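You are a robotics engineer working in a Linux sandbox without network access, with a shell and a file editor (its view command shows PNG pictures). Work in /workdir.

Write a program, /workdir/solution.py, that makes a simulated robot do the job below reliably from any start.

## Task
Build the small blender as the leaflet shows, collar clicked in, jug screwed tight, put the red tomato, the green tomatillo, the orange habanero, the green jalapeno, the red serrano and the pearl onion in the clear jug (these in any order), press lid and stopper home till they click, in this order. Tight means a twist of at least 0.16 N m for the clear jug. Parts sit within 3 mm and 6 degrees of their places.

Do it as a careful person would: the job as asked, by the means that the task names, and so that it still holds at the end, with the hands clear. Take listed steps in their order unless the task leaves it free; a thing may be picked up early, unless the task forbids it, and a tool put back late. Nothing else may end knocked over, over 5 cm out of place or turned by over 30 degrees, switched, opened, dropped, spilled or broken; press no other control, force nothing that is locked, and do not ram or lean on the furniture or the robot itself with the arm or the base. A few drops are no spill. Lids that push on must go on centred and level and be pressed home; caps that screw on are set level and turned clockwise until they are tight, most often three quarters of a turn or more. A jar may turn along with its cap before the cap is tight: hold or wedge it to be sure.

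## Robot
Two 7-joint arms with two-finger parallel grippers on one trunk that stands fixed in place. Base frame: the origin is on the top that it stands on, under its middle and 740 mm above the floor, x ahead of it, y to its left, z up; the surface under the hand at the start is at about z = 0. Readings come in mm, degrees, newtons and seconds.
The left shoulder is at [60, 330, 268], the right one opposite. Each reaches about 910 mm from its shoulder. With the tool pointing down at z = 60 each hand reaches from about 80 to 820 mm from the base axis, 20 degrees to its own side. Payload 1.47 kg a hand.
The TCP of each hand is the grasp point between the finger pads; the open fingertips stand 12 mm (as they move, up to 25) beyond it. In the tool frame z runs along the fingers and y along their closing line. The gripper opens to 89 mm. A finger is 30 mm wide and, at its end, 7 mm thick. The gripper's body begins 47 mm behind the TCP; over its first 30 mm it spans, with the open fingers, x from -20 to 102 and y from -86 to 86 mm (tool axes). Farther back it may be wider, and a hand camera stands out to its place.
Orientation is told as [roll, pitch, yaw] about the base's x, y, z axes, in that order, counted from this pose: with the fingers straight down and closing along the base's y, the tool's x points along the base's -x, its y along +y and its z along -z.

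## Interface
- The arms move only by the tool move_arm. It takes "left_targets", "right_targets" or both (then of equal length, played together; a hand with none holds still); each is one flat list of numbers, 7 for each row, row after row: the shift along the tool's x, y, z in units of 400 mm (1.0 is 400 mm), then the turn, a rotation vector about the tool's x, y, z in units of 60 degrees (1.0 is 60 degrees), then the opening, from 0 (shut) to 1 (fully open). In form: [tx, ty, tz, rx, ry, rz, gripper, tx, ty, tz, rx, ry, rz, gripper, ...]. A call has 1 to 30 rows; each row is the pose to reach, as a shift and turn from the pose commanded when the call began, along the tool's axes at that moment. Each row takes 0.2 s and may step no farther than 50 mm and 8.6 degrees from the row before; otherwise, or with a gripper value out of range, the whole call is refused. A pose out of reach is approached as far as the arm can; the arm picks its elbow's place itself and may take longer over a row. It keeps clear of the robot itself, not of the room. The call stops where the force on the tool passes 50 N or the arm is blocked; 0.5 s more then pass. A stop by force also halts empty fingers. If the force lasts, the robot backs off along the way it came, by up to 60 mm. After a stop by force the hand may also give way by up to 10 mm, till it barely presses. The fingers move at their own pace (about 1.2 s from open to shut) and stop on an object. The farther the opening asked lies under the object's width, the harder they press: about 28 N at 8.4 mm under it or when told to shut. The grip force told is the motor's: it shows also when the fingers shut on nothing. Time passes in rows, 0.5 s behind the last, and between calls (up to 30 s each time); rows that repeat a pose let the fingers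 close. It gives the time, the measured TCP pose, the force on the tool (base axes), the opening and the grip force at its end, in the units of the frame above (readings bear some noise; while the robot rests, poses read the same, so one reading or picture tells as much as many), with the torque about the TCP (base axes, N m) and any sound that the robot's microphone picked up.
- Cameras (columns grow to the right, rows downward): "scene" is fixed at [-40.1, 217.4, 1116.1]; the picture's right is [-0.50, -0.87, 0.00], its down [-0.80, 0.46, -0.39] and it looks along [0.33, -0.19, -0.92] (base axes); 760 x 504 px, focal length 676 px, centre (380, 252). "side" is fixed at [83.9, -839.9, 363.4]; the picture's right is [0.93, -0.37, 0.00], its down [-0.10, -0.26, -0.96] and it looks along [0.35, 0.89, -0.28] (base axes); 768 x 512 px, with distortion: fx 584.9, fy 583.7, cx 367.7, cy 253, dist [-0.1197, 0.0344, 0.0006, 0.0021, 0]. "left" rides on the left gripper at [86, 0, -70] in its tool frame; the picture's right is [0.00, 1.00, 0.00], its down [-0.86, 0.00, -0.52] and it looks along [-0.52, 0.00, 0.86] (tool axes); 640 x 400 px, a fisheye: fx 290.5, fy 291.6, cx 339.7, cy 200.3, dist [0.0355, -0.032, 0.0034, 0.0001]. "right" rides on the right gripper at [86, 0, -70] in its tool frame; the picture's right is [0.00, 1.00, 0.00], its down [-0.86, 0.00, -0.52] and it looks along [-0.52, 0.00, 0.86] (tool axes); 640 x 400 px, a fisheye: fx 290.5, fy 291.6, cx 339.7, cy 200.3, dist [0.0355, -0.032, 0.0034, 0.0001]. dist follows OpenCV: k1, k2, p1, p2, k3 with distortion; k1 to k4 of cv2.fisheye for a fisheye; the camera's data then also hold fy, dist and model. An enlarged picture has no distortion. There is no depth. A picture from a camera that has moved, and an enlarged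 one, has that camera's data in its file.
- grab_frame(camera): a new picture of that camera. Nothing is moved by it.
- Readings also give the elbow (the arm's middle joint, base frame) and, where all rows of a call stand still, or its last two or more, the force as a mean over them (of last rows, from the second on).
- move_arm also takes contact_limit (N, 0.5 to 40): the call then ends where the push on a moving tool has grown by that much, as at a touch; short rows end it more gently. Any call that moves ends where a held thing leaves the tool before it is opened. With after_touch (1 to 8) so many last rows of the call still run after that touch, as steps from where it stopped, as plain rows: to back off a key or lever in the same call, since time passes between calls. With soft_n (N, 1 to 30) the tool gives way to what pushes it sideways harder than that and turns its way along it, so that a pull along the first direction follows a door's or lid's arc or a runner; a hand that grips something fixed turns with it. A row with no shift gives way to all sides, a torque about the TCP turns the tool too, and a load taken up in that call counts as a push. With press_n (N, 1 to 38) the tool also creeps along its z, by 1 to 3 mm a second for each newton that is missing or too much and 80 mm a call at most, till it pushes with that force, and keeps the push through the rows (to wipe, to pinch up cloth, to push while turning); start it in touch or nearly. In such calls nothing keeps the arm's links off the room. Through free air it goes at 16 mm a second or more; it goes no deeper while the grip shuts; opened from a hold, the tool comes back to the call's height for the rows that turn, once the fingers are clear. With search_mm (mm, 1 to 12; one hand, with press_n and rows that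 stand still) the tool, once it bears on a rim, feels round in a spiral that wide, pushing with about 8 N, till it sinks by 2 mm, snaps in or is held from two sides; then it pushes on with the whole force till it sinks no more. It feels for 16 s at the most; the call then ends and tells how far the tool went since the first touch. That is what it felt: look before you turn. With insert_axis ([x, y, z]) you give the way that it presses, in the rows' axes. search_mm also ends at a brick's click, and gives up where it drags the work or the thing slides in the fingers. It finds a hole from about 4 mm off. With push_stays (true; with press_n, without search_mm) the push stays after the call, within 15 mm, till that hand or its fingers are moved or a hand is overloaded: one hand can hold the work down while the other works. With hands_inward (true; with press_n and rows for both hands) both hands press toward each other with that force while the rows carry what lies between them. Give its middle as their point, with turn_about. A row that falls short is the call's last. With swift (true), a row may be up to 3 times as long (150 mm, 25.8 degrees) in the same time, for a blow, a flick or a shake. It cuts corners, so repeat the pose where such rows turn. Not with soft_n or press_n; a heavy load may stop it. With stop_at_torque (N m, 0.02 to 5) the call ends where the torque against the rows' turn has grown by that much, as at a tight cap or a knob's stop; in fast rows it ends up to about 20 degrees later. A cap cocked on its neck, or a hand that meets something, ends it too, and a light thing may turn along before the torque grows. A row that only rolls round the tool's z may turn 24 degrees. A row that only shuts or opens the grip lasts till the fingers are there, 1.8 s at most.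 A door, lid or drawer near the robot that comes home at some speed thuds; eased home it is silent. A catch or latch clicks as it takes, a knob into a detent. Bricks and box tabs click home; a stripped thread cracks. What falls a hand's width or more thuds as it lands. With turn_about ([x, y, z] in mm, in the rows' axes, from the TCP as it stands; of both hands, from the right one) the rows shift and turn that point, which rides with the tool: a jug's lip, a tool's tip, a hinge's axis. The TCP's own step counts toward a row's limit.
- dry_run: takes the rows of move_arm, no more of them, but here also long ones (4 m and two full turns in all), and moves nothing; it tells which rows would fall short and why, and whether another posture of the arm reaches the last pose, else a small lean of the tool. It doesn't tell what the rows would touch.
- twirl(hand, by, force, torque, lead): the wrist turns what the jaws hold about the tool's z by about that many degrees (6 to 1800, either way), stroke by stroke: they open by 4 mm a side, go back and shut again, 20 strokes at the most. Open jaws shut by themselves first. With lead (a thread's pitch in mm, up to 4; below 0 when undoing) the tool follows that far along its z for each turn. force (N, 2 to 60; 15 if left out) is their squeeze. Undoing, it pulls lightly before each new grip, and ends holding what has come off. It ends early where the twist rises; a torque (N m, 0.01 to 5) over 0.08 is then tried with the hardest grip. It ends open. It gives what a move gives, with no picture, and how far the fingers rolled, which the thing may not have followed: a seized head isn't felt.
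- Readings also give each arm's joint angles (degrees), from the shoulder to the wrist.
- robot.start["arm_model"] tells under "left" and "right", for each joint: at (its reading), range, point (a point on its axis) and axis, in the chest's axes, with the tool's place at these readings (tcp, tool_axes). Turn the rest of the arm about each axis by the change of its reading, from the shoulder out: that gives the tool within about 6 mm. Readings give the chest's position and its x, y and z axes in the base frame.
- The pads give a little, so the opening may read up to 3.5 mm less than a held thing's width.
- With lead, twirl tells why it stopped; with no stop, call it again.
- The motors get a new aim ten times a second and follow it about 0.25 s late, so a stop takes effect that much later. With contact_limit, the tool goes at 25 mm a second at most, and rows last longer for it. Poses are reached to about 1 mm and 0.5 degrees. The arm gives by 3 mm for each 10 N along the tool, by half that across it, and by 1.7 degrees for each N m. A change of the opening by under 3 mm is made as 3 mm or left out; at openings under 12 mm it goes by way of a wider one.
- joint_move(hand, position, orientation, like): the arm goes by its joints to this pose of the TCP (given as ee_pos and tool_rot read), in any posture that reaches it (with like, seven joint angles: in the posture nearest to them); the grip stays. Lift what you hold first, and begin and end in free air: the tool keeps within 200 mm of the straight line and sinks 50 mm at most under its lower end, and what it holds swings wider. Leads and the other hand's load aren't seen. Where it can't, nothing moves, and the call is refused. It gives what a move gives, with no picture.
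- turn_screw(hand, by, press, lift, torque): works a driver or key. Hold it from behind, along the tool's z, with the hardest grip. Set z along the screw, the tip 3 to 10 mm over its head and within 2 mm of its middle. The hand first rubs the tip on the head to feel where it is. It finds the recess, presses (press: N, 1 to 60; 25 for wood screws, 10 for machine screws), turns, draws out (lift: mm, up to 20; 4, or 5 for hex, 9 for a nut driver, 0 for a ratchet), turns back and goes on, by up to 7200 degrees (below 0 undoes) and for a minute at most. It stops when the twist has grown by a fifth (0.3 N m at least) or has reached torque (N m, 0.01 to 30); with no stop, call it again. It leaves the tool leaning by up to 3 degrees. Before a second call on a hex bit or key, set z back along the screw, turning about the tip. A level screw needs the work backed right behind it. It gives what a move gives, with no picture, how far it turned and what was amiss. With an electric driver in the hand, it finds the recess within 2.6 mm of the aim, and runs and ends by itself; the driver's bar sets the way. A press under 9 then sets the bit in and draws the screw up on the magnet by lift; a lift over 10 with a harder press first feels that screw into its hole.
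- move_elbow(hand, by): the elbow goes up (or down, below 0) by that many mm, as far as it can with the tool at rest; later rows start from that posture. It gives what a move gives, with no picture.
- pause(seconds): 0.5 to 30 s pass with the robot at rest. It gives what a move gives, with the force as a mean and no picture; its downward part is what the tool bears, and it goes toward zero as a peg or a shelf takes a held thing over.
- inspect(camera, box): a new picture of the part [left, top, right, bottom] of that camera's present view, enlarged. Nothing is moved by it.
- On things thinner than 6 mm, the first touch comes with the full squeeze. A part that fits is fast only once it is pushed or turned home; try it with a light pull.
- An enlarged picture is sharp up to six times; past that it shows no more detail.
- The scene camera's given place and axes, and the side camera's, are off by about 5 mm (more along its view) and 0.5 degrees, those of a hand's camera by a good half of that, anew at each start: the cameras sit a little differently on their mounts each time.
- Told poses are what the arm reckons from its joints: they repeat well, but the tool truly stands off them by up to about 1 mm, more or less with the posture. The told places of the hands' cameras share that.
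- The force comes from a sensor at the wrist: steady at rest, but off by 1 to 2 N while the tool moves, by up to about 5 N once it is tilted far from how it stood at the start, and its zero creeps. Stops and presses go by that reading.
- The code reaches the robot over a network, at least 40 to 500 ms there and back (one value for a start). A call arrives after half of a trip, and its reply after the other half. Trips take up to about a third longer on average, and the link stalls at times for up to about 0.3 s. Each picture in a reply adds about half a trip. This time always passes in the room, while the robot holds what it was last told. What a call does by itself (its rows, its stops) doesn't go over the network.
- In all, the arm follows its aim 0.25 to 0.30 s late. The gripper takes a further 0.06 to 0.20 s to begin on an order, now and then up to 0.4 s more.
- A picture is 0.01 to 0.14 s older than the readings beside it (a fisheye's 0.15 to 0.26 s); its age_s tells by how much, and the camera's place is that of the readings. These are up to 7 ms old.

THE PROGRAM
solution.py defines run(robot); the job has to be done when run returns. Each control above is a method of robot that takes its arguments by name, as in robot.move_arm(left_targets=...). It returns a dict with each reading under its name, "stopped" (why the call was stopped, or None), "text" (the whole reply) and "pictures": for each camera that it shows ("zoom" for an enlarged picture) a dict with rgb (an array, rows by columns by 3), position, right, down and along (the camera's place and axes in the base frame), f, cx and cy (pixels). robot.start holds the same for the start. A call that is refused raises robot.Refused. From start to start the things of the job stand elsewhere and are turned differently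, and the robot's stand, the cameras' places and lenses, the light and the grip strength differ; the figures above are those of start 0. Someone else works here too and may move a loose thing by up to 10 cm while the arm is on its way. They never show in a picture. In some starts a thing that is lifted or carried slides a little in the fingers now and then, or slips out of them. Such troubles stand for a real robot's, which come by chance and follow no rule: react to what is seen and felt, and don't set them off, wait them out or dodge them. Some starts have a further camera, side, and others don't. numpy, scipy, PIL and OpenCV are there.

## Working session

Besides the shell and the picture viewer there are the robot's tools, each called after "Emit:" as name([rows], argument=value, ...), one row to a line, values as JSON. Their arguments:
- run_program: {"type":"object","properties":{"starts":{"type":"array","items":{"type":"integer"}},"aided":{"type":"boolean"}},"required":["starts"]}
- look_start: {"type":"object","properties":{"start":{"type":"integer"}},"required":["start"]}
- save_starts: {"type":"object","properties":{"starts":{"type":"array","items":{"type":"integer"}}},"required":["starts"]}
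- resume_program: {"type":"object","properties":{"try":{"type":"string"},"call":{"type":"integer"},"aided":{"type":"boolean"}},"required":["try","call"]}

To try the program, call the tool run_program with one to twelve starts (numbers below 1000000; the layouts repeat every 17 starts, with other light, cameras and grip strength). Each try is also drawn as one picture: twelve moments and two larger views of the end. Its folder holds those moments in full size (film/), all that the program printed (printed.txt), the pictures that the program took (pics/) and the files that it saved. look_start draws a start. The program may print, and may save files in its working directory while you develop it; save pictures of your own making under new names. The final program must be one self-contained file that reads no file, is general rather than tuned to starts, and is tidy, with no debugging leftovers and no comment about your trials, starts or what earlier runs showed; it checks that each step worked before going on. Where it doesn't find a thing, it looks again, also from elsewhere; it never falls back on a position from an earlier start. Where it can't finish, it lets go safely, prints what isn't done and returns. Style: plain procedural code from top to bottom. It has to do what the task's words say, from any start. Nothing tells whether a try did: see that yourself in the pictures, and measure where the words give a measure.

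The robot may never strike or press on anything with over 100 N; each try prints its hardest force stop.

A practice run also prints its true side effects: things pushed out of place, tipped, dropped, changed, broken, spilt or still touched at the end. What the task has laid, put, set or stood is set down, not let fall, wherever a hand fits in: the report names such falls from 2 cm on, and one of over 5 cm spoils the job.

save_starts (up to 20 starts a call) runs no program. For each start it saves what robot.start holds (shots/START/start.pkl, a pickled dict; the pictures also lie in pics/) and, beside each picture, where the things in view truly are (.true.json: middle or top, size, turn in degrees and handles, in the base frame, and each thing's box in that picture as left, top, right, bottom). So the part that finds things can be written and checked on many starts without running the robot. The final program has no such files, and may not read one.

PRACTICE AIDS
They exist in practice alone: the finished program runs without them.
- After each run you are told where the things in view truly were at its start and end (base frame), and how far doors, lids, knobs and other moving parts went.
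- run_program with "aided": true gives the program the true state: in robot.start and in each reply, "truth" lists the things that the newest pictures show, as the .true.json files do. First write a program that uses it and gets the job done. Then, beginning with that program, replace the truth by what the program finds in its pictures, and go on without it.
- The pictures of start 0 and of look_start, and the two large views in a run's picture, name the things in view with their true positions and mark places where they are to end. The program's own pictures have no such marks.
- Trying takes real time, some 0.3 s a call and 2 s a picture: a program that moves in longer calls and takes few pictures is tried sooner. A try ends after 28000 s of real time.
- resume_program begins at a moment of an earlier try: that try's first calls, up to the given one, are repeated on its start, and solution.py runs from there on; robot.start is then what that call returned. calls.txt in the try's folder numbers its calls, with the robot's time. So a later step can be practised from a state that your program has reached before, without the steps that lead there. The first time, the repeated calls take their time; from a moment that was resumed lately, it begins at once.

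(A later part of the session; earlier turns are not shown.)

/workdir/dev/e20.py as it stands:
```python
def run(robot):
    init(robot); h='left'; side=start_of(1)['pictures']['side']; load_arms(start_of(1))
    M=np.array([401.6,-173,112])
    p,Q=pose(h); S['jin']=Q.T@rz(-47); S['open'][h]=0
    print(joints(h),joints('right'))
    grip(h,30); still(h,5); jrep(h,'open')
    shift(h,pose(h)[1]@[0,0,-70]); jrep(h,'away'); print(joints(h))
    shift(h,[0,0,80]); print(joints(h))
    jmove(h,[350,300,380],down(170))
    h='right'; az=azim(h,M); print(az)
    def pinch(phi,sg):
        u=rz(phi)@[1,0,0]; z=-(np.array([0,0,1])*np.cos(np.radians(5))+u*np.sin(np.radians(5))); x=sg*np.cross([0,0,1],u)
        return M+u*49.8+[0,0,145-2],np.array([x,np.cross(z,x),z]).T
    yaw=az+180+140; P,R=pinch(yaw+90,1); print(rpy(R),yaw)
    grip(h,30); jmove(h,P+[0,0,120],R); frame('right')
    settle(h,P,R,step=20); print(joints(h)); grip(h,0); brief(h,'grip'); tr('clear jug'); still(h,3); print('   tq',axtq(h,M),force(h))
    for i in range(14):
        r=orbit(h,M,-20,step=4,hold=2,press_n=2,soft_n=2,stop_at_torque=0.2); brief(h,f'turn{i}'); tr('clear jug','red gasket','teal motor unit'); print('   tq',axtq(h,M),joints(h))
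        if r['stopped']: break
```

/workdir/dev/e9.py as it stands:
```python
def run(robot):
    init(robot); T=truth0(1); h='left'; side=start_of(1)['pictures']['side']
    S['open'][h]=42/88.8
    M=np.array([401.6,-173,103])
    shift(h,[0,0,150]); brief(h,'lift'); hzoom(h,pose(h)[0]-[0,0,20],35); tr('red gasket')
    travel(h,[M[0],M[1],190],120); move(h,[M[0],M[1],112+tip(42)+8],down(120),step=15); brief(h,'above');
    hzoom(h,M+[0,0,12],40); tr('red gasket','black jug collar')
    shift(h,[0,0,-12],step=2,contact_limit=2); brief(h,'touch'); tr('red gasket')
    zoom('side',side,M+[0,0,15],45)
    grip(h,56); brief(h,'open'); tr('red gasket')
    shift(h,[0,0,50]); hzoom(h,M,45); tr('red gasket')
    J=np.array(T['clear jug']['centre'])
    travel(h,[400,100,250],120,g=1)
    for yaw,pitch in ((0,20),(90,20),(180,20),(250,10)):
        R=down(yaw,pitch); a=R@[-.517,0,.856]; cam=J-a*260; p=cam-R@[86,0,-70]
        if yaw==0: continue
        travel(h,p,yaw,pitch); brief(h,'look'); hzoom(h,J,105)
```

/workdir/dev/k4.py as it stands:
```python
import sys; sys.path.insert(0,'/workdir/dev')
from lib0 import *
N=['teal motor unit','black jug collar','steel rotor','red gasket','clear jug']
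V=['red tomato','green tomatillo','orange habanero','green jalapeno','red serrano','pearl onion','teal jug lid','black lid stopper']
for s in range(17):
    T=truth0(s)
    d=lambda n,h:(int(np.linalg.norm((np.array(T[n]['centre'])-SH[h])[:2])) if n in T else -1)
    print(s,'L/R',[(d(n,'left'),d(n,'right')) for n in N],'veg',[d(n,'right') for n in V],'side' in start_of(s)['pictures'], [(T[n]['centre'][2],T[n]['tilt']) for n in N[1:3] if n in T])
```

```bash
cd /workdir && grep -n -i "gasket" dev/e3.py dev/e8.py dev/e9.py dev/e1[0-9].py dev/e20.py dev/k4.py dev/c1.py | cut -c1-240 | head -60; for r in runs/0[0-3]*; do if [ -f $r/printed.txt ] && grep -qi gasket $r/printed.txt; then echo $r $(wc -l < $r/printed.txt); fi; done | head -30
```

```text
dev/e3.py:20:    c=T['red gasket']; C=np.array(c['centre']); top=c['foot_top_z'][1]
dev/e3.py:24:    shift(h,[0,0,30]); brief(h,'lift'); hzoom(h,pose(h)[0]-[0,0,20],35); tr('red gasket')
dev/e8.py:20:    c=T['red gasket']; C=np.array(c['centre']); top=c['foot_top_z'][1]
dev/e8.py:24:        grip(h,w); brief(h,'grip'); hzoom(h,C,35); tr('red gasket')
dev/e9.py:5:    shift(h,[0,0,150]); brief(h,'lift'); hzoom(h,pose(h)[0]-[0,0,20],35); tr('red gasket')
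dev/e9.py:7:    hzoom(h,M+[0,0,12],40); tr('red gasket','black jug collar')
dev/e9.py:8:    shift(h,[0,0,-12],step=2,contact_limit=2); brief(h,'touch'); tr('red gasket')
dev/e9.py:10:    grip(h,56); brief(h,'open'); tr('red gasket')
dev/e9.py:11:    shift(h,[0,0,50]); hzoom(h,M,45); tr('red gasket')
dev/e10.py:4:        C=np.array(truth()['red gasket']['centre'])
dev/e10.py:8:        shift(h,[0,0,8],step=3); t=truth()['red gasket']
dev/e10.py:11:        still(h,15); t=truth()['red gasket']; print('     later',t['centre'],t['tilt'],t['foot_top_z'])
dev/e11.py:6:        C=np.array(truth()['red gasket']['centre'])
dev/e11.py:9:        shift(h,[0,0,10],step=3); t=truth()['red gasket']
dev/e11.py:12:        shift(h,[0,0,8]); shift(h,[0,0,-8]); still(h,25); t=truth()['red gasket']; print('     later',t['centre'],t['tilt'],t['foot_top_z'],S['r']['left_grasp_force'],pose(h)[0])
dev/e11.py:15:    shift(h,[0,0,140],step=25); brief(h,'lift'); tr('red gasket')
dev/e11.py:17:    hzoom(h,M+[0,0,12],40); tr('red gasket','black jug collar')
dev/e11.py:18:    settle(h,[M[0],M[1],112+tip(w)+0.8],down(120),step=3); brief(h,'low'); tr('red gasket')
dev/e11.py:20:    grip(h,56); brief(h,'open'); tr('red gasket')
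dev/e11.py:21:    shift(h,[0,0,50]); hzoom(h,M,45); tr('red gasket')
dev/e12.py:6:        t=truth()['red gasket']; print(tag,'g',S['r']['left_grasp_force'],'w',S['r']['left_grip_width'],t['centre'],t['tilt'],t['foot_top_z'],pose(h)[0],force(h))
dev/e12.py:8:    C=np.array(truth()['red gasket']['centre']); grip(h,2)
dev/e12.py:17:    C=np.array(truth()['red gasket']['centre']); y=R[:,1]; x=np.cross(y,[0,0,1]); x*=np.sign(x@off*0+x@(R@[corner[0],0,0]))
dev/e12.py:23:    shift(h,[0,0,140]); rep('w up'); p,R=pose(h); o=R.T@(np.array(truth()['red gasket']['centre'])-p); print('in tool',o)
dev/e13.py:6:        t=truth()['red gasket']; print(tag,'g',S['r']['left_grasp_force'],'w',S['r']['left_grip_width'],t['centre'],t['tilt'],t['foot_top_z'],pose(h)[0],force(h),S['r']['stopped'])
dev/e13.py:7:    C=np.array(truth()['red gasket']['centre']); grip(h,2)
dev/e14.py:5:        t=truth()['red gasket']; print(tag,'g',S['r']['left_grasp_force'],'w',S['r']['left_grip_width'],t['centre'],t['tilt'],t['foot_top_z'],pose(h)[0],force(h),S['r']['stopped'])
dev/e16.py:9:    shift(h,[0,0,-28],step=2,contact_limit=2); jrep(h,'touch'); zoom('side',side,M+[0,0,25],55); tr('red gasket')
dev/e17.py:14:    zoom('side',side,M+[0,0,25],55); tr('red gasket')
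dev/e17.py:16:        Q=pose(h)[1]; still(h,6,press_n=f,insert_axis=[float(x) for x in Q.T@[0,0,-1]]); jrep(h,f'press{f}'); tr('red gasket')
dev/e18.py:7:    shift(h,[0,0,-14],step=1,contact_limit=2); jrep(h,'touch'); tr('red gasket','black jug collar')
dev/e18.py:10:        Q=pose(h)[1]; still(h,6,press_n=f,insert_axis=[float(x) for x in Q.T@[0,0,-1]]); jrep(h,f'press{f}'); tr('red gasket')
dev/e19.py:6:        orbit(h,M,-15,step=3,hold=2,press_n=2,soft_n=2); jrep(h,f'turn{i}'); tr('red gasket','teal motor unit'); print('   tq',axtq(h,M))
dev/e20.py:18:        r=orbit(h,M,-20,step=4,hold=2,press_n=2,soft_n=2,stop_at_torque=0.2); brief(h,f'turn{i}'); tr('clear jug','red gasket','teal motor unit'); print('   tq',axtq(h,M),joints(h))
dev/k4.py:3:N=['teal motor unit','black jug collar','steel rotor','red gasket','clear jug']
dev/c1.py:26:    for n in ('collar','rotor','gasket','jug','motor','lid','stopper',('tomato','onion','tomatillo')[start_no()%3],('habanero','jalapeno','serrano')[start_no()%3]):
dev/c1.py:38:            for pt in ((28,) if n=='gasket' else (0,-10,-20)):
dev/c1.py:40:                ops.append(option(h,[above(h,g),g@shift(0,0,-70) if n!='gasket' else shift(0,0,70)@g,shift(0,0,20)@g],70,(pt/15)**2,hd=hd,pt=pt))
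dev/c1.py:44:        if n in('gasket','lid') and start_no()%3==0: calib(h,n,P,45 if n=='gasket' else 75)
runs/003_start1 29
runs/005_start1 34
runs/010_start1 36
runs/011_start1 13
runs/014_start1 18
runs/015_start1 21
runs/016_start1 21
runs/022_start1 11
runs/023_start1 23
runs/024_start1 15
runs/025_start1 28
runs/026_start1 89
runs/032_start0 45
runs/033_start9 6
runs/034_start12 5
runs/034_start15 4
runs/035_start1 86
runs/035_start4 135
runs/036_start1 1
runs/036_start4 1
runs/036_start9 1
runs/039_start0 1
runs/039_start14 1
runs/039_start5 1
```

```bash
cd /workdir && sed -n 1,75p src/c_edges.py; for n in tomato tomatillo onion habanero jalapeno serrano; do echo -n "$n: "; grep -h "take $n " runs/04[34]_*/log.txt | grep True | sed 's/.*w=\([0-9.]*\) f=\([0-9.]*\).*/\1\/\2/' | sort -n | tr '\n' ' '; echo; done
```

```text
# ---------------------------------------------------------------- measuring parts by their edges

# solid: rings of material that hide what lies behind them (inner and outer radius, foot, top).
# rings: circular edges (radius, height, weight). walls: cones whose outline shows (radius and
# height at both ends, weight). lines: straight edges (both ends, weight).
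MODELS = {
    "motor": dict(
        solid=[(12, 56, 80, 92), (30, 37, 92, 103)],
        rings=[(56, 92, 1), (56, 80, 1), (12, 92, 1), (12, 80, 1)]),
    "slots": dict(
        lines=[((s * 29.6, y * 7.4, 103), (s * 35.4, y * 8.8, 103), 1) for s in (1, -1) for y in (1, -1)]
        + [((x, -4.5, 103), (x, 4.5, 103), -0.7) for x in (-37, -30, 30, 37)]),
    "collar": dict(
        solid=[(9.9, 29, 0, 4), (25, 29, 0, 20)],
        rings=[(29, 20, 1), (29, 0, 0.5), (25, 20, 1), (9.9, 4, 1), (9.9, 0, 0.5)],
        walls=[(29, 8, 29, 20, 1)]),
    "tab left": dict(solid=[(0, 29, 0, 20)], lines=[((s * 30.5, s * 4.5, 7), (s * 37.5, s * 4.5, 7), 1) for s in (1, -1)]),
    "tab right": dict(solid=[(0, 29, 0, 20)], lines=[((s * 30.5, s * -4.5, 7), (s * 37.5, s * -4.5, 7), 1) for s in (1, -1)]),
    "tab end": dict(solid=[(0, 29, 0, 20)], lines=[((s * 38, -4, 7), (s * 38, 4, 7), 1) for s in (1, -1)]),
    "rotor": dict(
        solid=[(0, 24, 11, 13), (0, 6.5, 13, 37)],
        rings=[(24.1, 13, 1), (24.1, 11, 0.3)],
        walls=[(6.5, 22, 6.5, 35, 1)]),
    "gasket": dict(
        solid=[(18.7, 24, 0, 4)],
        rings=[(24, 4, 1), (24, 0, 1), (18.7, 4, 1), (18.7, 0, 1)]),
    "lid": dict(
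        solid=[(15, 57, 10, 13), (15, 23, 13, 28)],
        rings=[(57, 13, 1), (23, 28, 1), (15, 28, 1)]),
    "stopper": dict(
        solid=[(0, 18.6, 9.4, 22.3)],
        rings=[(18.6, 22.3, 1), (18.9, 9.4, 1)],
        walls=[(19, 11, 19, 21, 1)]),
    "jug's foot": dict(
        solid=[(21.7, 24.1, 0, 11)],
        rings=[(24.1, 0, 1), (21.7, 0, 0.7)],
        walls=[(24.1, 1, 24.1, 11, 2), (24.6, 14, 38.6, 29, 1)]),
    "jug": dict(
        rings=[(53.3, 149.3, 1), (24.1, 0, 1)],
        walls=[(42.8, 33, 53.2, 147, 1), (24.6, 14, 38.6, 29, 1), (24.1, 1, 24.1, 11, 1)],
        tubes=[((60, 0, 56), (78, 0, 59), 7.2, 1), ((87, 0, 75), (89, 0, 118), 7.2, 1),
               ((64, 0, 134), (78, 0, 134), 7.2, 1)]),
}


def blender_model():
    """The edges of the blender as far as it is built, in the motor's frame."""
    plate = [(56, 92, 1), (56, 80, 1)]
    if "collar" not in state["built"]:
        return MODELS["motor"]
    if "jug" not in state["built"]:
        return dict(solid=MODELS["motor"]["solid"] + [(25, 29, 92, 112)], rings=[(29, 112, 1), (25, 112, 1)] + plate)
    solid = [(0, 56, 80, 92), (0, 32, 92, 128), (0, 42, 128, 170), (0, 46, 170, 210), (0, 49, 210, 245)]
    rim = things["jug"][2, 3] + 150
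    top = [(53.3, rim, 1), (50.6, rim, 1)]
    if "lid" in state["built"]:
        solid, top = solid + [(0, 57, 256, 259), (15, 23, 259, 274)], [(57, 259, 1), (23, 274, 1), (15, 274, 1)]
    return dict(solid=solid, rings=top + plate, walls=[(42.8, rim - 117, 53.2, rim - 3, 1)])


def model_edges(name, viewer):
    """Points along a part's edges as seen from a place in its frame: points, tangents, weights."""
    model = MODELS[name]
    chains, lines = [], list(model.get("lines", []))
    for radius, height, weight in model.get("rings", []):
        angles = np.linspace(0, 2 * np.pi, int(24 + 2 * radius), endpoint=False)
        cos, sin = np.cos(angles), np.sin(angles)
        chains.append(np.stack(np.broadcast_arrays(radius * cos, radius * sin, height, -sin, cos, 0, weight), 1))
    for r0, z0, r1, z1, weight in model.get("walls", []):
        share = (r0 + (r1 - r0) * (viewer[2] - z0) / (z1 - z0)) / np.hypot(*viewer[:2])
        for side in (1, -1) if abs(share) < 0.9 else ():
            spin = turn(Z, bearing(viewer) + side * np.degrees(np.arccos(share)))
            lines.append((*carry(spin, [(r0, 0, z0), (r1, 0, z1)]), weight))
tomato: 31.6/4.3 37.5/3.7 38.7/4.1 38.8/4.6 39.1/4.6 39.2/3.2 39.2/4.4 39.2/4.7 39.2/4.7 39.2/4.9 39.2/4.9 39.3/4.0 39.6/3.0 39.9/3.7 40.0/4.1 40.0/4.6 40.3/3.7 40.5/3.9 40.5/3.9 
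tomatillo: 32.7/4.3 33.7/4.3 33.8/3.9 33.9/4.7 34.0/4.6 34.0/5.6 34.3/4.3 34.4/2.8 34.4/5.2 34.5/5.9 34.9/3.1 35.1/3.8 35.1/4.0 35.2/4.3 35.2/4.6 35.2/4.7 35.2/5.7 35.3/4.3 35.7/4.2 
onion: 32.6/3.6 32.7/5.7 32.8/3.4 32.8/5.0 32.8/5.0 32.9/4.8 32.9/5.0 33.2/3.4 33.2/5.7 33.5/4.2 33.5/6.3 33.6/3.6 33.6/3.8 33.6/4.6 33.6/5.0 33.6/5.7 33.7/3.5 33.7/4.3 33.8/4.8 
habanero: 25.2/4.2 25.9/3.8 25.9/4.6 26.0/3.7 26.4/2.6 26.4/3.8 26.4/4.4 26.4/4.6 26.4/5.3 26.4/5.7 26.5/3.5 26.5/4.0 26.7/3.8 26.8/3.9 26.8/4.1 27.3/3.7 27.6/3.5 27.7/4.1 27.9/5.2 
jalapeno: 15.5/4.1 18.7/6.1 18.8/3.8 18.8/4.0 18.8/4.6 18.8/5.1 18.9/3.3 18.9/4.9 19.4/3.5 19.6/4.2 19.6/4.5 19.7/4.0 19.7/4.8 20.0/3.2 20.2/3.6 20.4/3.2 20.4/4.4 20.4/4.4 20.5/3.0 
serrano: 14.3/4.2 14.3/4.9 14.3/6.5 14.4/4.3 14.4/4.5 14.4/4.6 14.4/4.7 14.4/5.0 14.7/3.7 14.7/4.3 14.8/3.7 14.8/4.1 14.8/4.1 14.8/4.4 14.8/4.5 14.8/4.7 14.8/4.9 14.9/3.7 15.0/4.6 
```

```bash
cd /workdir && cat dev/e10.py dev/e11.py; for r in 010 011 012 013 014; do echo "## $r"; cat runs/${r}_start1/printed.txt | cut -c1-190 | head -40; done
```

```text
def run(robot):
    init(robot); T=truth0(1); h='left'; side=start_of(1)['pictures']['side']
    for depth,w in ((5.5,42),(5.5,34),(8,44),(8,40),(8,34),(10,40)):
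        C=np.array(truth()['red gasket']['centre'])
        move(h,[C[0],C[1],20-depth+tip(w)],step=10,hold=1); z=pose(h)[0][2]
        grip(h,w); g=S['r']['left_grasp_force']
        if (depth,w) in ((8,40),(5.5,42)): zoom('side',side,C,35)
        shift(h,[0,0,8],step=3); t=truth()['red gasket']
        print(depth,w,'tip',round(z-tip(w),1),'g',g,S['r']['left_grasp_force'],S['r']['left_grip_width'],t['centre'],t['tilt'],t['foot_top_z'],pose(h)[0])
        if (depth,w) in ((8,40),(5.5,42)): zoom('side',side,C,35); hzoom(h,pose(h)[0]-[0,0,20],35)
        still(h,15); t=truth()['red gasket']; print('     later',t['centre'],t['tilt'],t['foot_top_z'])
        grip(h,60)
def run(robot):
    init(robot); T=truth0(1); h='left'; side=start_of(1)['pictures']['side']
    M=np.array([401.6,-173,103])
    shift(h,[0,0,30]); move(h,None,down(95),g=55/88.8)
    for i,w in enumerate((38,34,31,28,26,29)):
        C=np.array(truth()['red gasket']['centre'])
        settle(h,[C[0],C[1],22+tip(55)],tol=0.7); shift(h,[0,0,-9],step=1.5,contact_limit=1.5); z=pose(h)[0][2]
        grip(h,w); g=S['r']['left_grasp_force']; F=force(h)
        shift(h,[0,0,10],step=3); t=truth()['red gasket']
        print(w,'tip',round(z-tip(55),1),'g',g,F,S['r']['left_grasp_force'],S['r']['left_grip_width'],t['centre'],t['tilt'],t['foot_top_z'],pose(h)[0])
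        if i==5: break
        shift(h,[0,0,8]); shift(h,[0,0,-8]); still(h,25); t=truth()['red gasket']; print('     later',t['centre'],t['tilt'],t['foot_top_z'],S['r']['left_grasp_force'],pose(h)[0])
        if t['centre'][2]>21: shift(h,[0,0,-6])
        grip(h,55)
    shift(h,[0,0,140],step=25); brief(h,'lift'); tr('red gasket')
    travel(h,[M[0],M[1],190],120); move(h,[M[0],M[1],123+tip(w)+4],down(120),step=15); brief(h,'above');
    hzoom(h,M+[0,0,12],40); tr('red gasket','black jug collar')
    settle(h,[M[0],M[1],112+tip(w)+0.8],down(120),step=3); brief(h,'low'); tr('red gasket')
    zoom('side',side,M+[0,0,15],45)
    grip(h,56); brief(h,'open'); tr('red gasket')
    shift(h,[0,0,50]); hzoom(h,M,45); tr('red gasket')
## 010
touch t=27.8 left p=[401.7, -172.6, 128.1] r=[-0.1, 0.1, -169.9] F=[1.2, -0.2, 0.6] T=[0.0, -0.04, -0.01] w=57.9 g=27.2 stop=stopped in row 7 (left hand): the force on the tool changed by as
   TRUE black jug collar [401.0, -173.0, 103.0] 10.0 0 [93.0, 113.0]
 t=32.3 left p=[400.9, -172.7, 153.2] r=[-0.1, -0.4, -169.9] F=[0.1, 0.2, -0.2] T=[-0.03, 0.01, 0.01] w=5.1 g=0.2 stop=
touch t=35.2 left p=[401.7, -172.7, 122.3] r=[-0.1, -0.4, -169.9] F=[0.0, 0.2, 0.7] T=[-0.02, -0.02, 0.0] w=4.8 g=0.1 stop=stopped in row 3 (left hand): the force on the tool changed by as m
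   TRUE black jug collar [402.0, -173.0, 103.0] 9.0 0 [93.0, 113.0]
press8 t=36.8 left p=[402.0, -173.4, 121.7] r=[0.1, -0.2, -169.9] F=[-1.1, 2.4, 8.6] T=[0.06, -0.02, 0.0] w=4.5 g=1.3 stop=
   TRUE black jug collar [402.0, -173.0, 103.0] 9.0 0 [93.0, 113.0]
press12 t=38.4 left p=[402.1, -173.3, 121.6] r=[0.2, -0.2, -169.9] F=[-1.6, 2.4, 11.3] T=[0.08, 0.03, 0.01] w=4.5 g=1.1 stop=
   TRUE black jug collar [402.0, -173.0, 103.0] 9.0 0 [93.0, 113.0]
   >> move_arm heard: snap
press16 t=40.0 left p=[401.9, -172.9, 121.0] r=[0.3, 0.1, -169.8] F=[-1.5, 2.5, 14.8] T=[0.1, 0.08, 0.01] w=4.8 g=1.4 stop=
   TRUE black jug collar [402.0, -173.0, 102.0] 9.0 0 [92.0, 112.0]
unload t=41.6 left p=[401.5, -171.9, 120.8] r=[0.2, 0.1, -169.8] F=[1.3, -1.1, 6.9] T=[-0.03, 0.01, 0.01] w=2.7 g=0.0 stop=
unload t=42.9 left p=[401.4, -171.5, 120.8] r=[0.2, 0.1, -169.8] F=[1.6, -0.9, 4.6] T=[-0.1, -0.04, 0.02] w=2.1 g=0.1 stop=
unload t=44.3 left p=[401.5, -171.1, 120.9] r=[-0.1, 0.0, -169.8] F=[0.3, 1.0, 3.6] T=[-0.01, 0.01, 0.0] w=3.9 g=0.0 stop=
unload t=45.7 left p=[400.9, -170.4, 120.8] r=[-0.1, 0.0, -169.8] F=[1.6, -0.5, 2.5] T=[-0.05, -0.05, 0.01] w=5.1 g=0.8 stop=
unload t=47.1 left p=[400.6, -170.3, 120.8] r=[-0.3, -0.1, -169.9] F=[-0.1, 0.3, 0.9] T=[-0.01, -0.03, 0.0] w=4.8 g=0.0 stop=
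 t=48.5 left p=[401.2, -170.6, 181.6] r=[-0.2, -0.1, -169.9] F=[0.2, 0.3, -0.3] T=[-0.06, 0.04, 0.0] w=5.1 g=0.1 stop=
   TRUE black jug collar [402.0, -173.0, 102.0] 9.0 0 [92.0, 112.0]
   TRUE teal motor unit [402.0, -176.0, 52.0] 10.0 0 [0.0, 103.0]
down t=55.9 left p=[468.2, 58.3, 58.1] r=[0.0, 0.1, 60.2] F=[0.0, 0.0, -0.2] T=[-0.01, 0.01, 0.0] w=39.9 g=0.1 stop=
grip t=57.5 left p=[468.1, 58.3, 58.2] r=[0.0, 0.1, 60.2] F=[-0.2, 0.2, 0.0] T=[-0.02, -0.01, 0.0] w=12.9 g=28.0 stop=
   TRUE steel rotor [468.0, 58.0, 177.0] 179.0 1 [158.0, 196.0]
above t=62.8 left p=[402.1, -173.4, 166.6] r=[-0.2, 0.1, 119.9] F=[0.1, 0.2, -0.8] T=[-0.04, 0.0, 0.0] w=12.9 g=28.4 stop=
touch t=66.0 left p=[402.1, -173.2, 136.2] r=[-0.2, 0.0, 119.9] F=[0.2, 0.5, 0.2] T=[-0.03, 0.03, 0.0] w=12.9 g=27.4 stop=stopped in row 12 (left hand): the force on the tool changed by as m
   TRUE steel rotor [403.0, -174.0, 105.0] -121.0 0 [86.0, 123.0]
   TRUE steel rotor [402.0, -174.0, 105.0] -121.0 0 [86.0, 123.0]
down t=74.1 left p=[294.5, 71.2, 38.3] r=[0.1, -0.2, 179.9] F=[0.1, 0.2, -0.6] T=[-0.03, 0.02, 0.0] w=61.5 g=0.1 stop=
grip t=75.5 left p=[294.6, 71.3, 38.4] r=[0.1, -0.2, 179.9] F=[0.2, 0.1, -0.2] T=[-0.01, 0.03, 0.0] w=51.6 g=0.1 stop=
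   TRUE red gasket [295.0, 72.0, 18.0] -89.0 0 [16.0, 20.0]
grip t=77.0 left p=[294.6, 71.3, 38.4] r=[0.1, -0.2, 179.9] F=[0.1, 0.1, -0.1] T=[-0.02, 0.02, -0.01] w=45.3 g=0.7 stop=
   TRUE red gasket [295.0, 71.0, 18.0] -89.0 0 [16.0, 20.0]
grip t=78.9 left p=[294.5, 71.3, 38.4] r=[0.1, -0.2, 179.9] F=[0.1, 0.0, -0.4] T=[0.0, 0.01, 0.0] w=42.0 g=1.4 stop=
   TRUE red gasket [295.0, 71.0, 18.0] -89.0 0 [16.0, 20.0]
grip t=80.7 left p=[294.6, 71.4, 38.3] r=[0.1, -0.2, 179.9] F=[0.1, 0.1, -0.3] T=[-0.01, 0.01, -0.01] w=38.7 g=1.0 stop=
   TRUE red gasket [295.0, 72.0, 18.0] -89.0 0 [16.0, 20.0]
## 011
lift t=80.5 left p=[295.1, 71.0, 188.2] r=[0.2, -0.1, 179.8] F=[0.1, -0.3, -0.1] T=[0.04, 0.01, -0.01] w=41.1 g=0.1 stop=
   TRUE red gasket [293.0, 70.0, 18.0] -90.0 0 [16.0, 20.0]
above t=85.1 left p=[401.2, -173.7, 144.1] r=[0.1, 0.4, 119.8] F=[0.0, 0.0, -0.2] T=[0.01, -0.01, -0.01] w=41.1 g=0.0 stop=
   TRUE red gasket [293.0, 70.0, 18.0] -90.0 0 [16.0, 20.0]
   TRUE black jug collar [402.0, -173.0, 102.0] 9.0 0 [92.0, 112.0]
touch t=87.5 left p=[401.6, -173.7, 136.0] r=[0.1, 0.3, 119.8] F=[0.0, 0.4, 0.4] T=[-0.01, 0.0, -0.01] w=41.1 g=0.1 stop=stopped in row 7 (left hand): the force on the tool changed by as muc
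   TRUE red gasket [293.0, 70.0, 18.0] -90.0 0 [16.0, 20.0]
open t=89.3 left p=[401.6, -173.7, 135.9] r=[0.1, 0.3, 119.8] F=[0.1, 0.2, -0.1] T=[-0.04, 0.01, -0.01] w=56.1 g=0.1 stop=
   TRUE red gasket [293.0, 70.0, 18.0] -90.0 0 [16.0, 20.0]
   TRUE red gasket [293.0, 70.0, 18.0] -90.0 0 [16.0, 20.0]
look t=96.0 left p=[455.8, 201.3, 204.7] r=[-0.1, 20.2, 90.2] F=[0.2, 0.0, -0.3] T=[-0.01, 0.01, -0.03] w=88.8 g=0.0 stop=
look t=99.8 left p=[449.3, 193.3, 203.7] r=[-0.1, 20.1, 179.8] F=[0.4, 0.4, -0.4] T=[-0.06, 0.04, -0.04] w=88.8 g=0.0 stop=
look t=103.3 left p=[462.9, 214.0, 202.8] r=[-0.4, 10.1, -110.0] F=[0.1, 0.0, -0.4] T=[0.02, 0.01, 0.0] w=88.8 g=0.0 stop=
## 012
5.5 42 tip 14.0 g 0.3 0.1 41.7 [295.0, 72.0, 18.0] 0 [16.0, 20.0]
5.5 36 tip 8.3 g 0.8 0.7 36.0 [296.0, 72.0, 18.0] 0 [16.0, 20.0]
7 44 tip 5.0 g 3.7 0.6 44.4 [295.0, 73.0, 18.0] 0 [16.0, 20.0]
7 40 tip 5.7 g 1.5 0.7 39.3 [298.0, 73.0, 18.0] 0 [16.0, 20.0]
9 44 tip 5.5 g 0.5 0.6 44.4 [298.0, 73.0, 24.0] 0 [22.0, 26.0]
9 40 tip 10.8 g 0.4 0.0 39.9 [298.0, 72.0, 18.0] 0 [16.0, 20.0]
9 34 tip 4.1 g 3.0 0.5 34.5 [298.0, 71.0, 27.0] 0 [25.0, 29.0]
## 013
5.5 42 tip 14.0 g 0.3 0.0 41.7 [294.0, 72.0, 18.0] 0 [16.0, 20.0] [295.5  71.9  46.2]
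     later [294.0, 72.0, 18.0] 0 [16.0, 20.0]
5.5 34 tip 13.7 g 0.5 0.0 33.6 [295.0, 71.0, 18.0] 0 [16.0, 20.0] [294.2  71.8  46.2]
     later [295.0, 71.0, 18.0] 0 [16.0, 20.0]
8 44 tip 11.7 g 0.3 1.2 44.4 [296.0, 71.0, 20.0] 0 [18.0, 22.0] [294.5  71.5  42.8]
     later [296.0, 71.0, 18.0] 0 [16.0, 20.0]
8 40 tip 11.9 g 1.1 0.5 40.5 [295.0, 71.0, 21.0] 0 [19.0, 23.0] [295.8  71.4  43.5]
     later [295.0, 71.0, 18.0] 0 [16.0, 20.0]
8 34 tip 12.1 g 1.0 1.0 34.5 [296.0, 71.0, 26.0] 0 [24.0, 28.0] [295.9  71.2  45. ]
     later [296.0, 71.0, 26.0] 0 [24.0, 28.0]
10 40 tip 10.0 g 0.9 1.2 40.8 [296.0, 71.0, 18.0] 0 [16.0, 20.0] [295.8  70.7  41.6]
     later [296.0, 71.0, 18.0] 0 [16.0, 20.0]
## 014
3.5 28 tip 16.2 g 2.1 2.1 28.8 [295.0, 72.0, 26.0] 0 [24.0, 28.0] [295.4  71.8  49. ]
     later [295.0, 72.0, 26.0] 0 [24.0, 28.0]
3.5 20 tip 16.3 g 0.0 0.1 20.4 [301.0, 54.0, 31.0] 90 [2.0, 61.0] [300.4  55.7  49.2]
     later [301.0, 54.0, 31.0] 90 [2.0, 61.0]
3.5 0 tip 15.8 g 26.6 25.8 3.9 [301.0, 53.0, 39.0] 90 [10.0, 69.0] [300.7  53.5  49.1]
     later [301.0, 54.0, 39.0] 90 [10.0, 69.0]
7 28 tip 12.9 g 0.3 0.1 28.5 [302.0, 42.0, 31.0] 90 [2.0, 61.0] [301.   53.   45.1]
     later [302.0, 42.0, 31.0] 90 [2.0, 61.0]
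lift t=119.1 left p=[301.3, 52.6, 186.4] r=[0.2, -0.2, 179.9] F=[0.0, 0.2, -0.3] T=[-0.02, -0.02, 0.0] w=28.5 g=0.0 stop=
   TRUE red gasket [302.0, 42.0, 31.0] -179.0 90 [2.0, 61.0]
above t=123.1 left p=[401.8, -173.1, 149.1] r=[-0.2, 0.3, 119.9] F=[0.0, 0.4, -0.6] T=[-0.05, -0.01, -0.01] w=28.5 g=0.0 stop=
   TRUE red gasket [302.0, 42.0, 31.0] -179.0 90 [2.0, 61.0]
   TRUE black jug collar [402.0, -173.0, 102.0] 9.0 0 [92.0, 112.0]
low t=125.2 left p=[401.3, -173.3, 138.1] r=[0.3, 0.1, 119.8] F=[0.2, 0.2, -0.3] T=[-0.04, 0.02, 0.0] w=28.5 g=0.0 stop=
   TRUE red gasket [302.0, 42.0, 31.0] -179.0 90 [2.0, 61.0]
open t=127.2 left p=[401.4, -173.2, 138.0] r=[0.3, 0.1, 119.9] F=[0.2, 0.0, -0.3] T=[-0.01, 0.02, 0.0] w=56.4 g=0.1 stop=
   TRUE red gasket [302.0, 42.0, 31.0] -179.0 90 [2.0, 61.0]
   TRUE red gasket [302.0, 42.0, 31.0] -179.0 90 [2.0, 61.0]
```

```bash
cd /workdir && awk '/gripped tomato/{c++} c==1' runs/045_start24/log.txt | head -8 | cut -c1-200; echo; awk '/gripped tomatillo/{c++} c==2' runs/045_start5/log.txt | head -8 | cut -c1-200;  echo; awk '/gripped tomato /{c++} c==2' runs/045_start5/log.txt | head -12 | cut -c1-200; echo; awk '/gripped onion/{c++} c==2' runs/045_start28/log.txt | head -8 | cut -c1-200; echo;  awk '/gripped gasket/{c++} c==2' runs/045_start29/log.txt | head -8 | cut -c1-200; echo; awk '/gripped gasket/{c++} c==1' runs/045_start0/log.txt | head -9 | cut -c1-200; echo; awk '/gripped gasket/{c++} c==3' runs/045_start43/log.txt | head -12 | cut -c1-200; cat runs/045_start29/printed.txt; grep -c . runs/045_start29/log.txt; tail -5 runs/045_start29/log.txt | cut -c1-200
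```

```text
   220       gripped tomato w=40.7 f=3.8 rel [ 0.9 -0.4 15.1]
      [move_arm t=224.9 stop=None reach=False heard=thud]
   235   squeeze_gently right: TIGHTEN 38.8 -> 29.2 f 0.1
SLIPPED tomato
BACKOFF 234.9 tomato [ 311.7 -645.3  166.2] 29.2 0.1 TRUE tomato [318.0, -639.0, 26.0] yaw -125.0 tilt 4 z [5.0, 46.0]
   244 start_on : right total 0.0 {} z-axis [-0. -0. -1.] x-axis [ 0.8 -0.6  0. ]
   260   touch right: True short [-0.2   0.2  13.84] F [0.2 0.6 1.1] 
   271       gripped tomatillo w=34.7 f=13.9 rel [ 0.2 -0.3 16. ]

   548       gripped tomatillo w=34.3 f=4.1 rel [-0.  -0.7 12.5]
   563   squeeze_gently right: TIGHTEN 32.6 -> 23.5 f 0.0
SLIPPED tomatillo
BACKOFF 562.9 tomatillo [ 361.6 -533.    60.9] 23.5 0.0 TRUE tomatillo [361.0, -532.0, 23.0] yaw 124.0 tilt 4 z [6.0, 41.0]
   574 start_on : right total 0.0 {} z-axis [-0. -0. -1.] x-axis [ 0.62 -0.79  0.  ]
   590   touch right: True short [ 0.1 -0.3 13.8] F [ 1.4  0.7 -0.1] 
   600       gripped onion w=32.3 f=5.1 rel [-0.2 -0.2 12.1]
   604 take onion right: True w=32.3 f=4.7 TRUE onion [432.0, -541.0, 148.0] yaw 83.0 tilt 0 z [133.0, 164.0]

   491       gripped tomato w=39.2 f=6.7 rel [0.6 0.2 9.4]
      [move_arm t=492.1 stop=stopped in row 4 (right hand): the held thing left the tool; the comma reach=False heard=None]
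   492       DRIFT tomato move_arm take tomato right z=57 by [-1.2 -1.5 21.4] w=38.1 f=0.0
   497   squeeze_gently right: TIGHTEN 37.0 -> 34.3 f 12.0
      [move_arm t=497.8 stop=stopped in row 1 (right hand): the held thing left the tool; the comma reach=False heard=None]
   498       DRIFT tomato move_arm take tomato right z=72 by [ 0.1  1.3 15.7] w=34.1 f=0.1
   510   squeeze_gently right: TIGHTEN 33.9 -> 24.4 f 0.1
SLIPPED tomato
BACKOFF 510.0 tomato [ 370.  -461.6   72.3] 24.4 0.1 TRUE tomato [370.0, -461.0, 26.0] yaw 124.0 tilt 4 z [5.0, 46.0]
   520 start_on : right total 0.0 {} z-axis [-0. -0. -1.] x-axis [ 0.75 -0.66  0.  ]
   536   touch right: True short [ 0.1  -0.6  13.74] F [1.3 0.8 0.2] 
   548       gripped tomatillo w=34.3 f=4.1 rel [-0.  -0.7 12.5]

   563       gripped onion w=32.3 f=6.9 rel [-0.3  0.4 11.4]
      [move_arm t=564.8 stop=stopped in row 4 (right hand): the held thing left the tool; the comma reach=False heard=None]
   565       DRIFT onion move_arm take onion right z=60 by [ 0.8 -1.1 25. ] w=31.2 f=0.2
   576   squeeze_gently right: TIGHTEN 30.8 -> 21.6 f 0.2
SLIPPED onion
BACKOFF 576.1 onion [ 246.2 -630.3   60. ] 21.6 0.2 TRUE onion [247.0, -630.0, 24.0] yaw -153.0 tilt 0 z [8.0, 39.0]
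   586 start_on : right total 0.0 {} z-axis [-0. -0. -1.] x-axis [ 0.37 -0.93  0.  ]
   600   touch right: True short [ 0.3  -0.5  14.19] F [-0.5 -0.3  1.3] 

    77       gripped gasket w=4.8 f=26.4 rel [-11.4 -20.3  22.9]
    80 take gasket right: True w=4.8 f=26.6 TRUE gasket [276.0, 326.0, 141.0] yaw -87.0 tilt 0 z [139.0, 144.0]
    85 start_on : right total 0.4 {'yaw': 300} z-axis [ 0.45  0.25 -0.86] x-axis [0.47 0.75 0.46]
      [joint_move t=93.6 stop=stopped (right hand): the held thing left the tool; the commanded pose reach=False heard=thud]
SLIPPED gasket
BACKOFF 93.6 gasket [ 297.9 -529.   397.9] 0.0 23.1 TRUE gasket [401.0, 75.0, 370.0] yaw -115.0 tilt 13 z [362.0, 379.0]
==== gasket [45, 15, 0, -1.5, 0]
==== gasket [45, 15, 0, -3, 0]

    25       gripped gasket w=4.5 f=26.0 rel [-12.4 -20.8  24.7]
    28 take gasket right: True w=4.5 f=26.1 TRUE gasket [289.0, 327.0, 141.0] yaw -90.0 tilt 0 z [139.0, 143.0]
    32 start_on : right total 0.4 {'yaw': 315} z-axis [ 0.46  0.21 -0.86] x-axis [0.51 0.73 0.45]
       carried gasket w=4.5 f=25.6
      [joint_move t=43.2 stop=stopped (right hand): the held thing left the tool; the commanded pose reach=False heard=thud]
    43       DRIFT gasket joint_move swing right z=400 by [-142.6    1.2  327.7] w=0.0 f=23.1
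BACKOFF 43.2 gasket [290.7 281.  400.3] 0.0 23.1 TRUE gasket [281.0, 309.0, 16.0] yaw 7.0 tilt 16 z [7.0, 26.0]
==== gasket [28, 12, 3, 1, -3]
==== gasket [45, 15, 0, -1.5, 0]

   113       gripped gasket w=4.8 f=26.3 rel [-12.6  20.3  21.9]
   116 take gasket right: True w=4.8 f=25.7 TRUE gasket [270.0, 48.0, 143.0] yaw -91.0 tilt 1 z [141.0, 146.0]
   120 start_on : right total 3.7 {'yaw': 0} z-axis [ 0.03  0.72 -0.69] x-axis [0.34 0.64 0.69]
   127       DRIFT gasket joint_move swing right z=398 by [0.4 0.2 2.6] w=4.5 f=25.8
       carried gasket w=4.5 f=25.8
      [joint_move t=129.8 stop=stopped (right hand): the held thing left the tool; the commanded pose reach=False heard=thud]
   130       DRIFT gasket joint_move swing right z=396 by [-251.9 -506.3  401.4] w=0.0 f=22.8
BACKOFF 129.8 gasket [321.  -26.9 395.6] 0.0 22.8 TRUE gasket [-159.0, 44.0, -106.0] yaw -115.0 tilt 53 z [-132.0, -79.0]
      [move_arm t=131.0 stop=None reach=False heard=thud, thud, thud]
==== gasket [45, 15, 0, -3, 0]
==== deep 0
   138 start_on : right total 0.1 {} z-axis [ 0. -0. -1.] x-axis [1. 0. 0.]
95
   520 start_on : right total 1.0 {'yaw': 45} z-axis [ 0. -0. -1.] x-axis [0.71 0.71 0.  ]
       carried habanero w=25.2 f=3.8
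   527 start_on : right total 0.0 {} z-axis [ 0.  0. -1.] x-axis [ 0.94 -0.35  0.  ]
   535 touch right: True short [ 0.4 -0.4  4.6] F [-0.2  0.4  0.6] [ -25.84 -497.01    7.6 ]TRUE habanero [377.0, -419.0, 23.0] yaw -36.0 tilt 7 z [5.0, 40.0]
BACKOFF 534.6 habanero [ 375.8 -420.    34.5] 25.2 3.5 TRUE habanero [377.0, -419.0, 23.0] yaw -36.0 tilt 7 z [5.0, 40.0]
```

```bash
cd /workdir && grep -h -B3 -A1 "left the tool\|BACKOFF" runs/04[34]_*/log.txt | grep -E "left the tool" | wc -l; for r in runs/04[34]_*; do grep -H "left the tool\|TIGHTEN" $r/log.txt | sed 's/  */ /g' | cut -c1-130; done | sed 's/runs.//; s/.log.txt//'
```

```text
44
043_start1: [move_arm t=668.2 stop=stopped in row 2 (right hand): the held thing left the tool; the commanded pose is
043_start1: [move_arm t=1022.5 stop=stopped in row 4 (right hand): the held thing left the tool; the commanded pose i
043_start1: [move_arm t=1116.5 stop=stopped in row 4 (right hand): the held thing left the tool; the commanded pose i
043_start13: 722 squeeze_gently left: TIGHTEN 24.5 -> 25.2 f 4.7
043_start13: [move_arm t=719.4 stop=stopped in row 2 (left hand): the held thing left the tool; the commanded pose is
043_start13: [move_arm t=938.5 stop=stopped in row 3 (right hand): the held thing left the tool; the commanded pose i
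043_start14: [move_arm t=803.1 stop=stopped in row 2 (right hand): the held thing left the tool; the commanded pose i
043_start14: [move_arm t=1076.1 stop=stopped in row 3 (right hand): the held thing left the tool; the commanded pose 
043_start15: [move_arm t=893.3 stop=stopped in row 4 (left hand): the held thing left the tool; the commanded pose is
043_start15: [move_arm t=893.7 stop=stopped in row 1 (left hand): the held thing left the tool; the commanded pose is
043_start16: [move_arm t=1030.2 stop=stopped in row 4 (right hand): the held thing left the tool; the commanded pose 
043_start2: [move_arm t=582.6 stop=stopped in row 2 (right hand): the held thing left the tool; the commanded pose is
043_start2: [move_arm t=647.7 stop=stopped in row 2 (right hand): the held thing left the tool; the commanded pose is
043_start2: [move_arm t=772.4 stop=stopped in row 2 (right hand): the held thing left the tool; the commanded pose is
043_start3: [move_arm t=733.6 stop=stopped in row 2 (right hand): the held thing left the tool; the commanded pose is
043_start3: [move_arm t=1023.5 stop=stopped in row 2 (right hand): the held thing left the tool; the commanded pose i
043_start3: [move_arm t=1135.2 stop=stopped in row 3 (right hand): the held thing left the tool; the commanded pose i
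043_start4: [move_arm t=1012.6 stop=stopped in row 3 (right hand): the held thing left the tool; the commanded pose i
043_start7: [move_arm t=1049.8 stop=stopped in row 3 (right hand): the held thing left the tool; the commanded pose i
043_start9: [move_arm t=962.4 stop=stopped in row 4 (right hand): the held thing left the tool; the commanded pose is
044_start23: [move_arm t=885.0 stop=stopped in row 2 (right hand): the held thing left the tool; the commanded pose i
044_start23: [move_arm t=1053.9 stop=stopped in row 3 (right hand): the held thing left the tool; the commanded pose 
044_start24: 540 squeeze_gently right: TIGHTEN 37.9 -> 37.5 f 4.2
044_start24: [move_arm t=535.3 stop=stopped in row 3 (right hand): the held thing left the tool; the commanded pose i
044_start24: [move_arm t=593.5 stop=stopped in row 2 (right hand): the held thing left the tool; the commanded pose i
044_start25: 744 squeeze_gently right: TIGHTEN 37.1 -> 31.6 f 3.9
044_start25: [move_arm t=733.8 stop=stopped in row 4 (right hand): the held thing left the tool; the commanded pose i
044_start25: [move_arm t=797.3 stop=stopped in row 2 (right hand): the held thing left the tool; the commanded pose i
044_start25: [move_arm t=1027.8 stop=stopped in row 2 (right hand): the held thing left the tool; the commanded pose 
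044_start25: [move_arm t=1125.2 stop=stopped in row 3 (right hand): the held thing left the tool; the commanded pose 
044_start28: [move_arm t=551.2 stop=stopped in row 2 (right hand): the held thing left the tool; the commanded pose i
044_start28: [move_arm t=611.7 stop=stopped in row 2 (right hand): the held thing left the tool; the commanded pose i
044_start28: [move_arm t=732.7 stop=stopped in row 2 (right hand): the held thing left the tool; the commanded pose i
044_start28: 752 squeeze_gently right: TIGHTEN 24.5 -> 15.2 f 0.0
044_start28: [move_arm t=935.3 stop=stopped in row 3 (right hand): the held thing left the tool; the commanded pose i
044_start29: [move_arm t=850.8 stop=stopped in row 2 (right hand): the held thing left the tool; the commanded pose i
044_start29: 864 squeeze_gently right: TIGHTEN 24.5 -> 15.5 f 0.0
044_start29: [move_arm t=1025.3 stop=stopped in row 2 (right hand): the held thing left the tool; the commanded pose 
044_start29: [move_arm t=1121.3 stop=stopped in row 4 (right hand): the held thing left the tool; the commanded pose 
044_start29: [move_arm t=1126.6 stop=stopped in row 4 (right hand): the held thing left the tool; the commanded pose 
044_start37: [move_arm t=652.8 stop=stopped in row 2 (right hand): the held thing left the tool; the commanded pose i
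044_start37: [move_arm t=955.6 stop=stopped in row 1 (right hand): the held thing left the tool; the commanded pose i
044_start43: 636 squeeze_gently right: TIGHTEN 32.2 -> 32.7 f 4.2
044_start43: [move_arm t=631.8 stop=stopped in row 2 (right hand): the held thing left the tool; the commanded pose i
044_start43: [move_arm t=960.6 stop=stopped in row 3 (right hand): the held thing left the tool; the commanded pose i
044_start48: 1742 squeeze_gently right: TIGHTEN 17.5 -> 15.5 f 3.7
044_start48: [move_arm t=1734.4 stop=stopped in row 1 (right hand): the held thing left the tool; the commanded pose 
044_start48: [move_arm t=1811.3 stop=stopped in row 2 (left hand): the held thing left the tool; the commanded pose i
044_start48: [move_arm t=1934.8 stop=stopped in row 4 (right hand): the held thing left the tool; the commanded pose 
044_start5: 745 squeeze_gently right: TIGHTEN 31.3 -> 24.9 f 19.6
044_start5: [move_arm t=735.2 stop=stopped in row 4 (right hand): the held thing left the tool; the commanded pose is
044_start5: 759 squeeze_gently right: TIGHTEN 24.3 -> 15.6 f 0.1
044_start5: [move_arm t=1137.1 stop=stopped in row 3 (right hand): the held thing left the tool; the commanded pose i
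```

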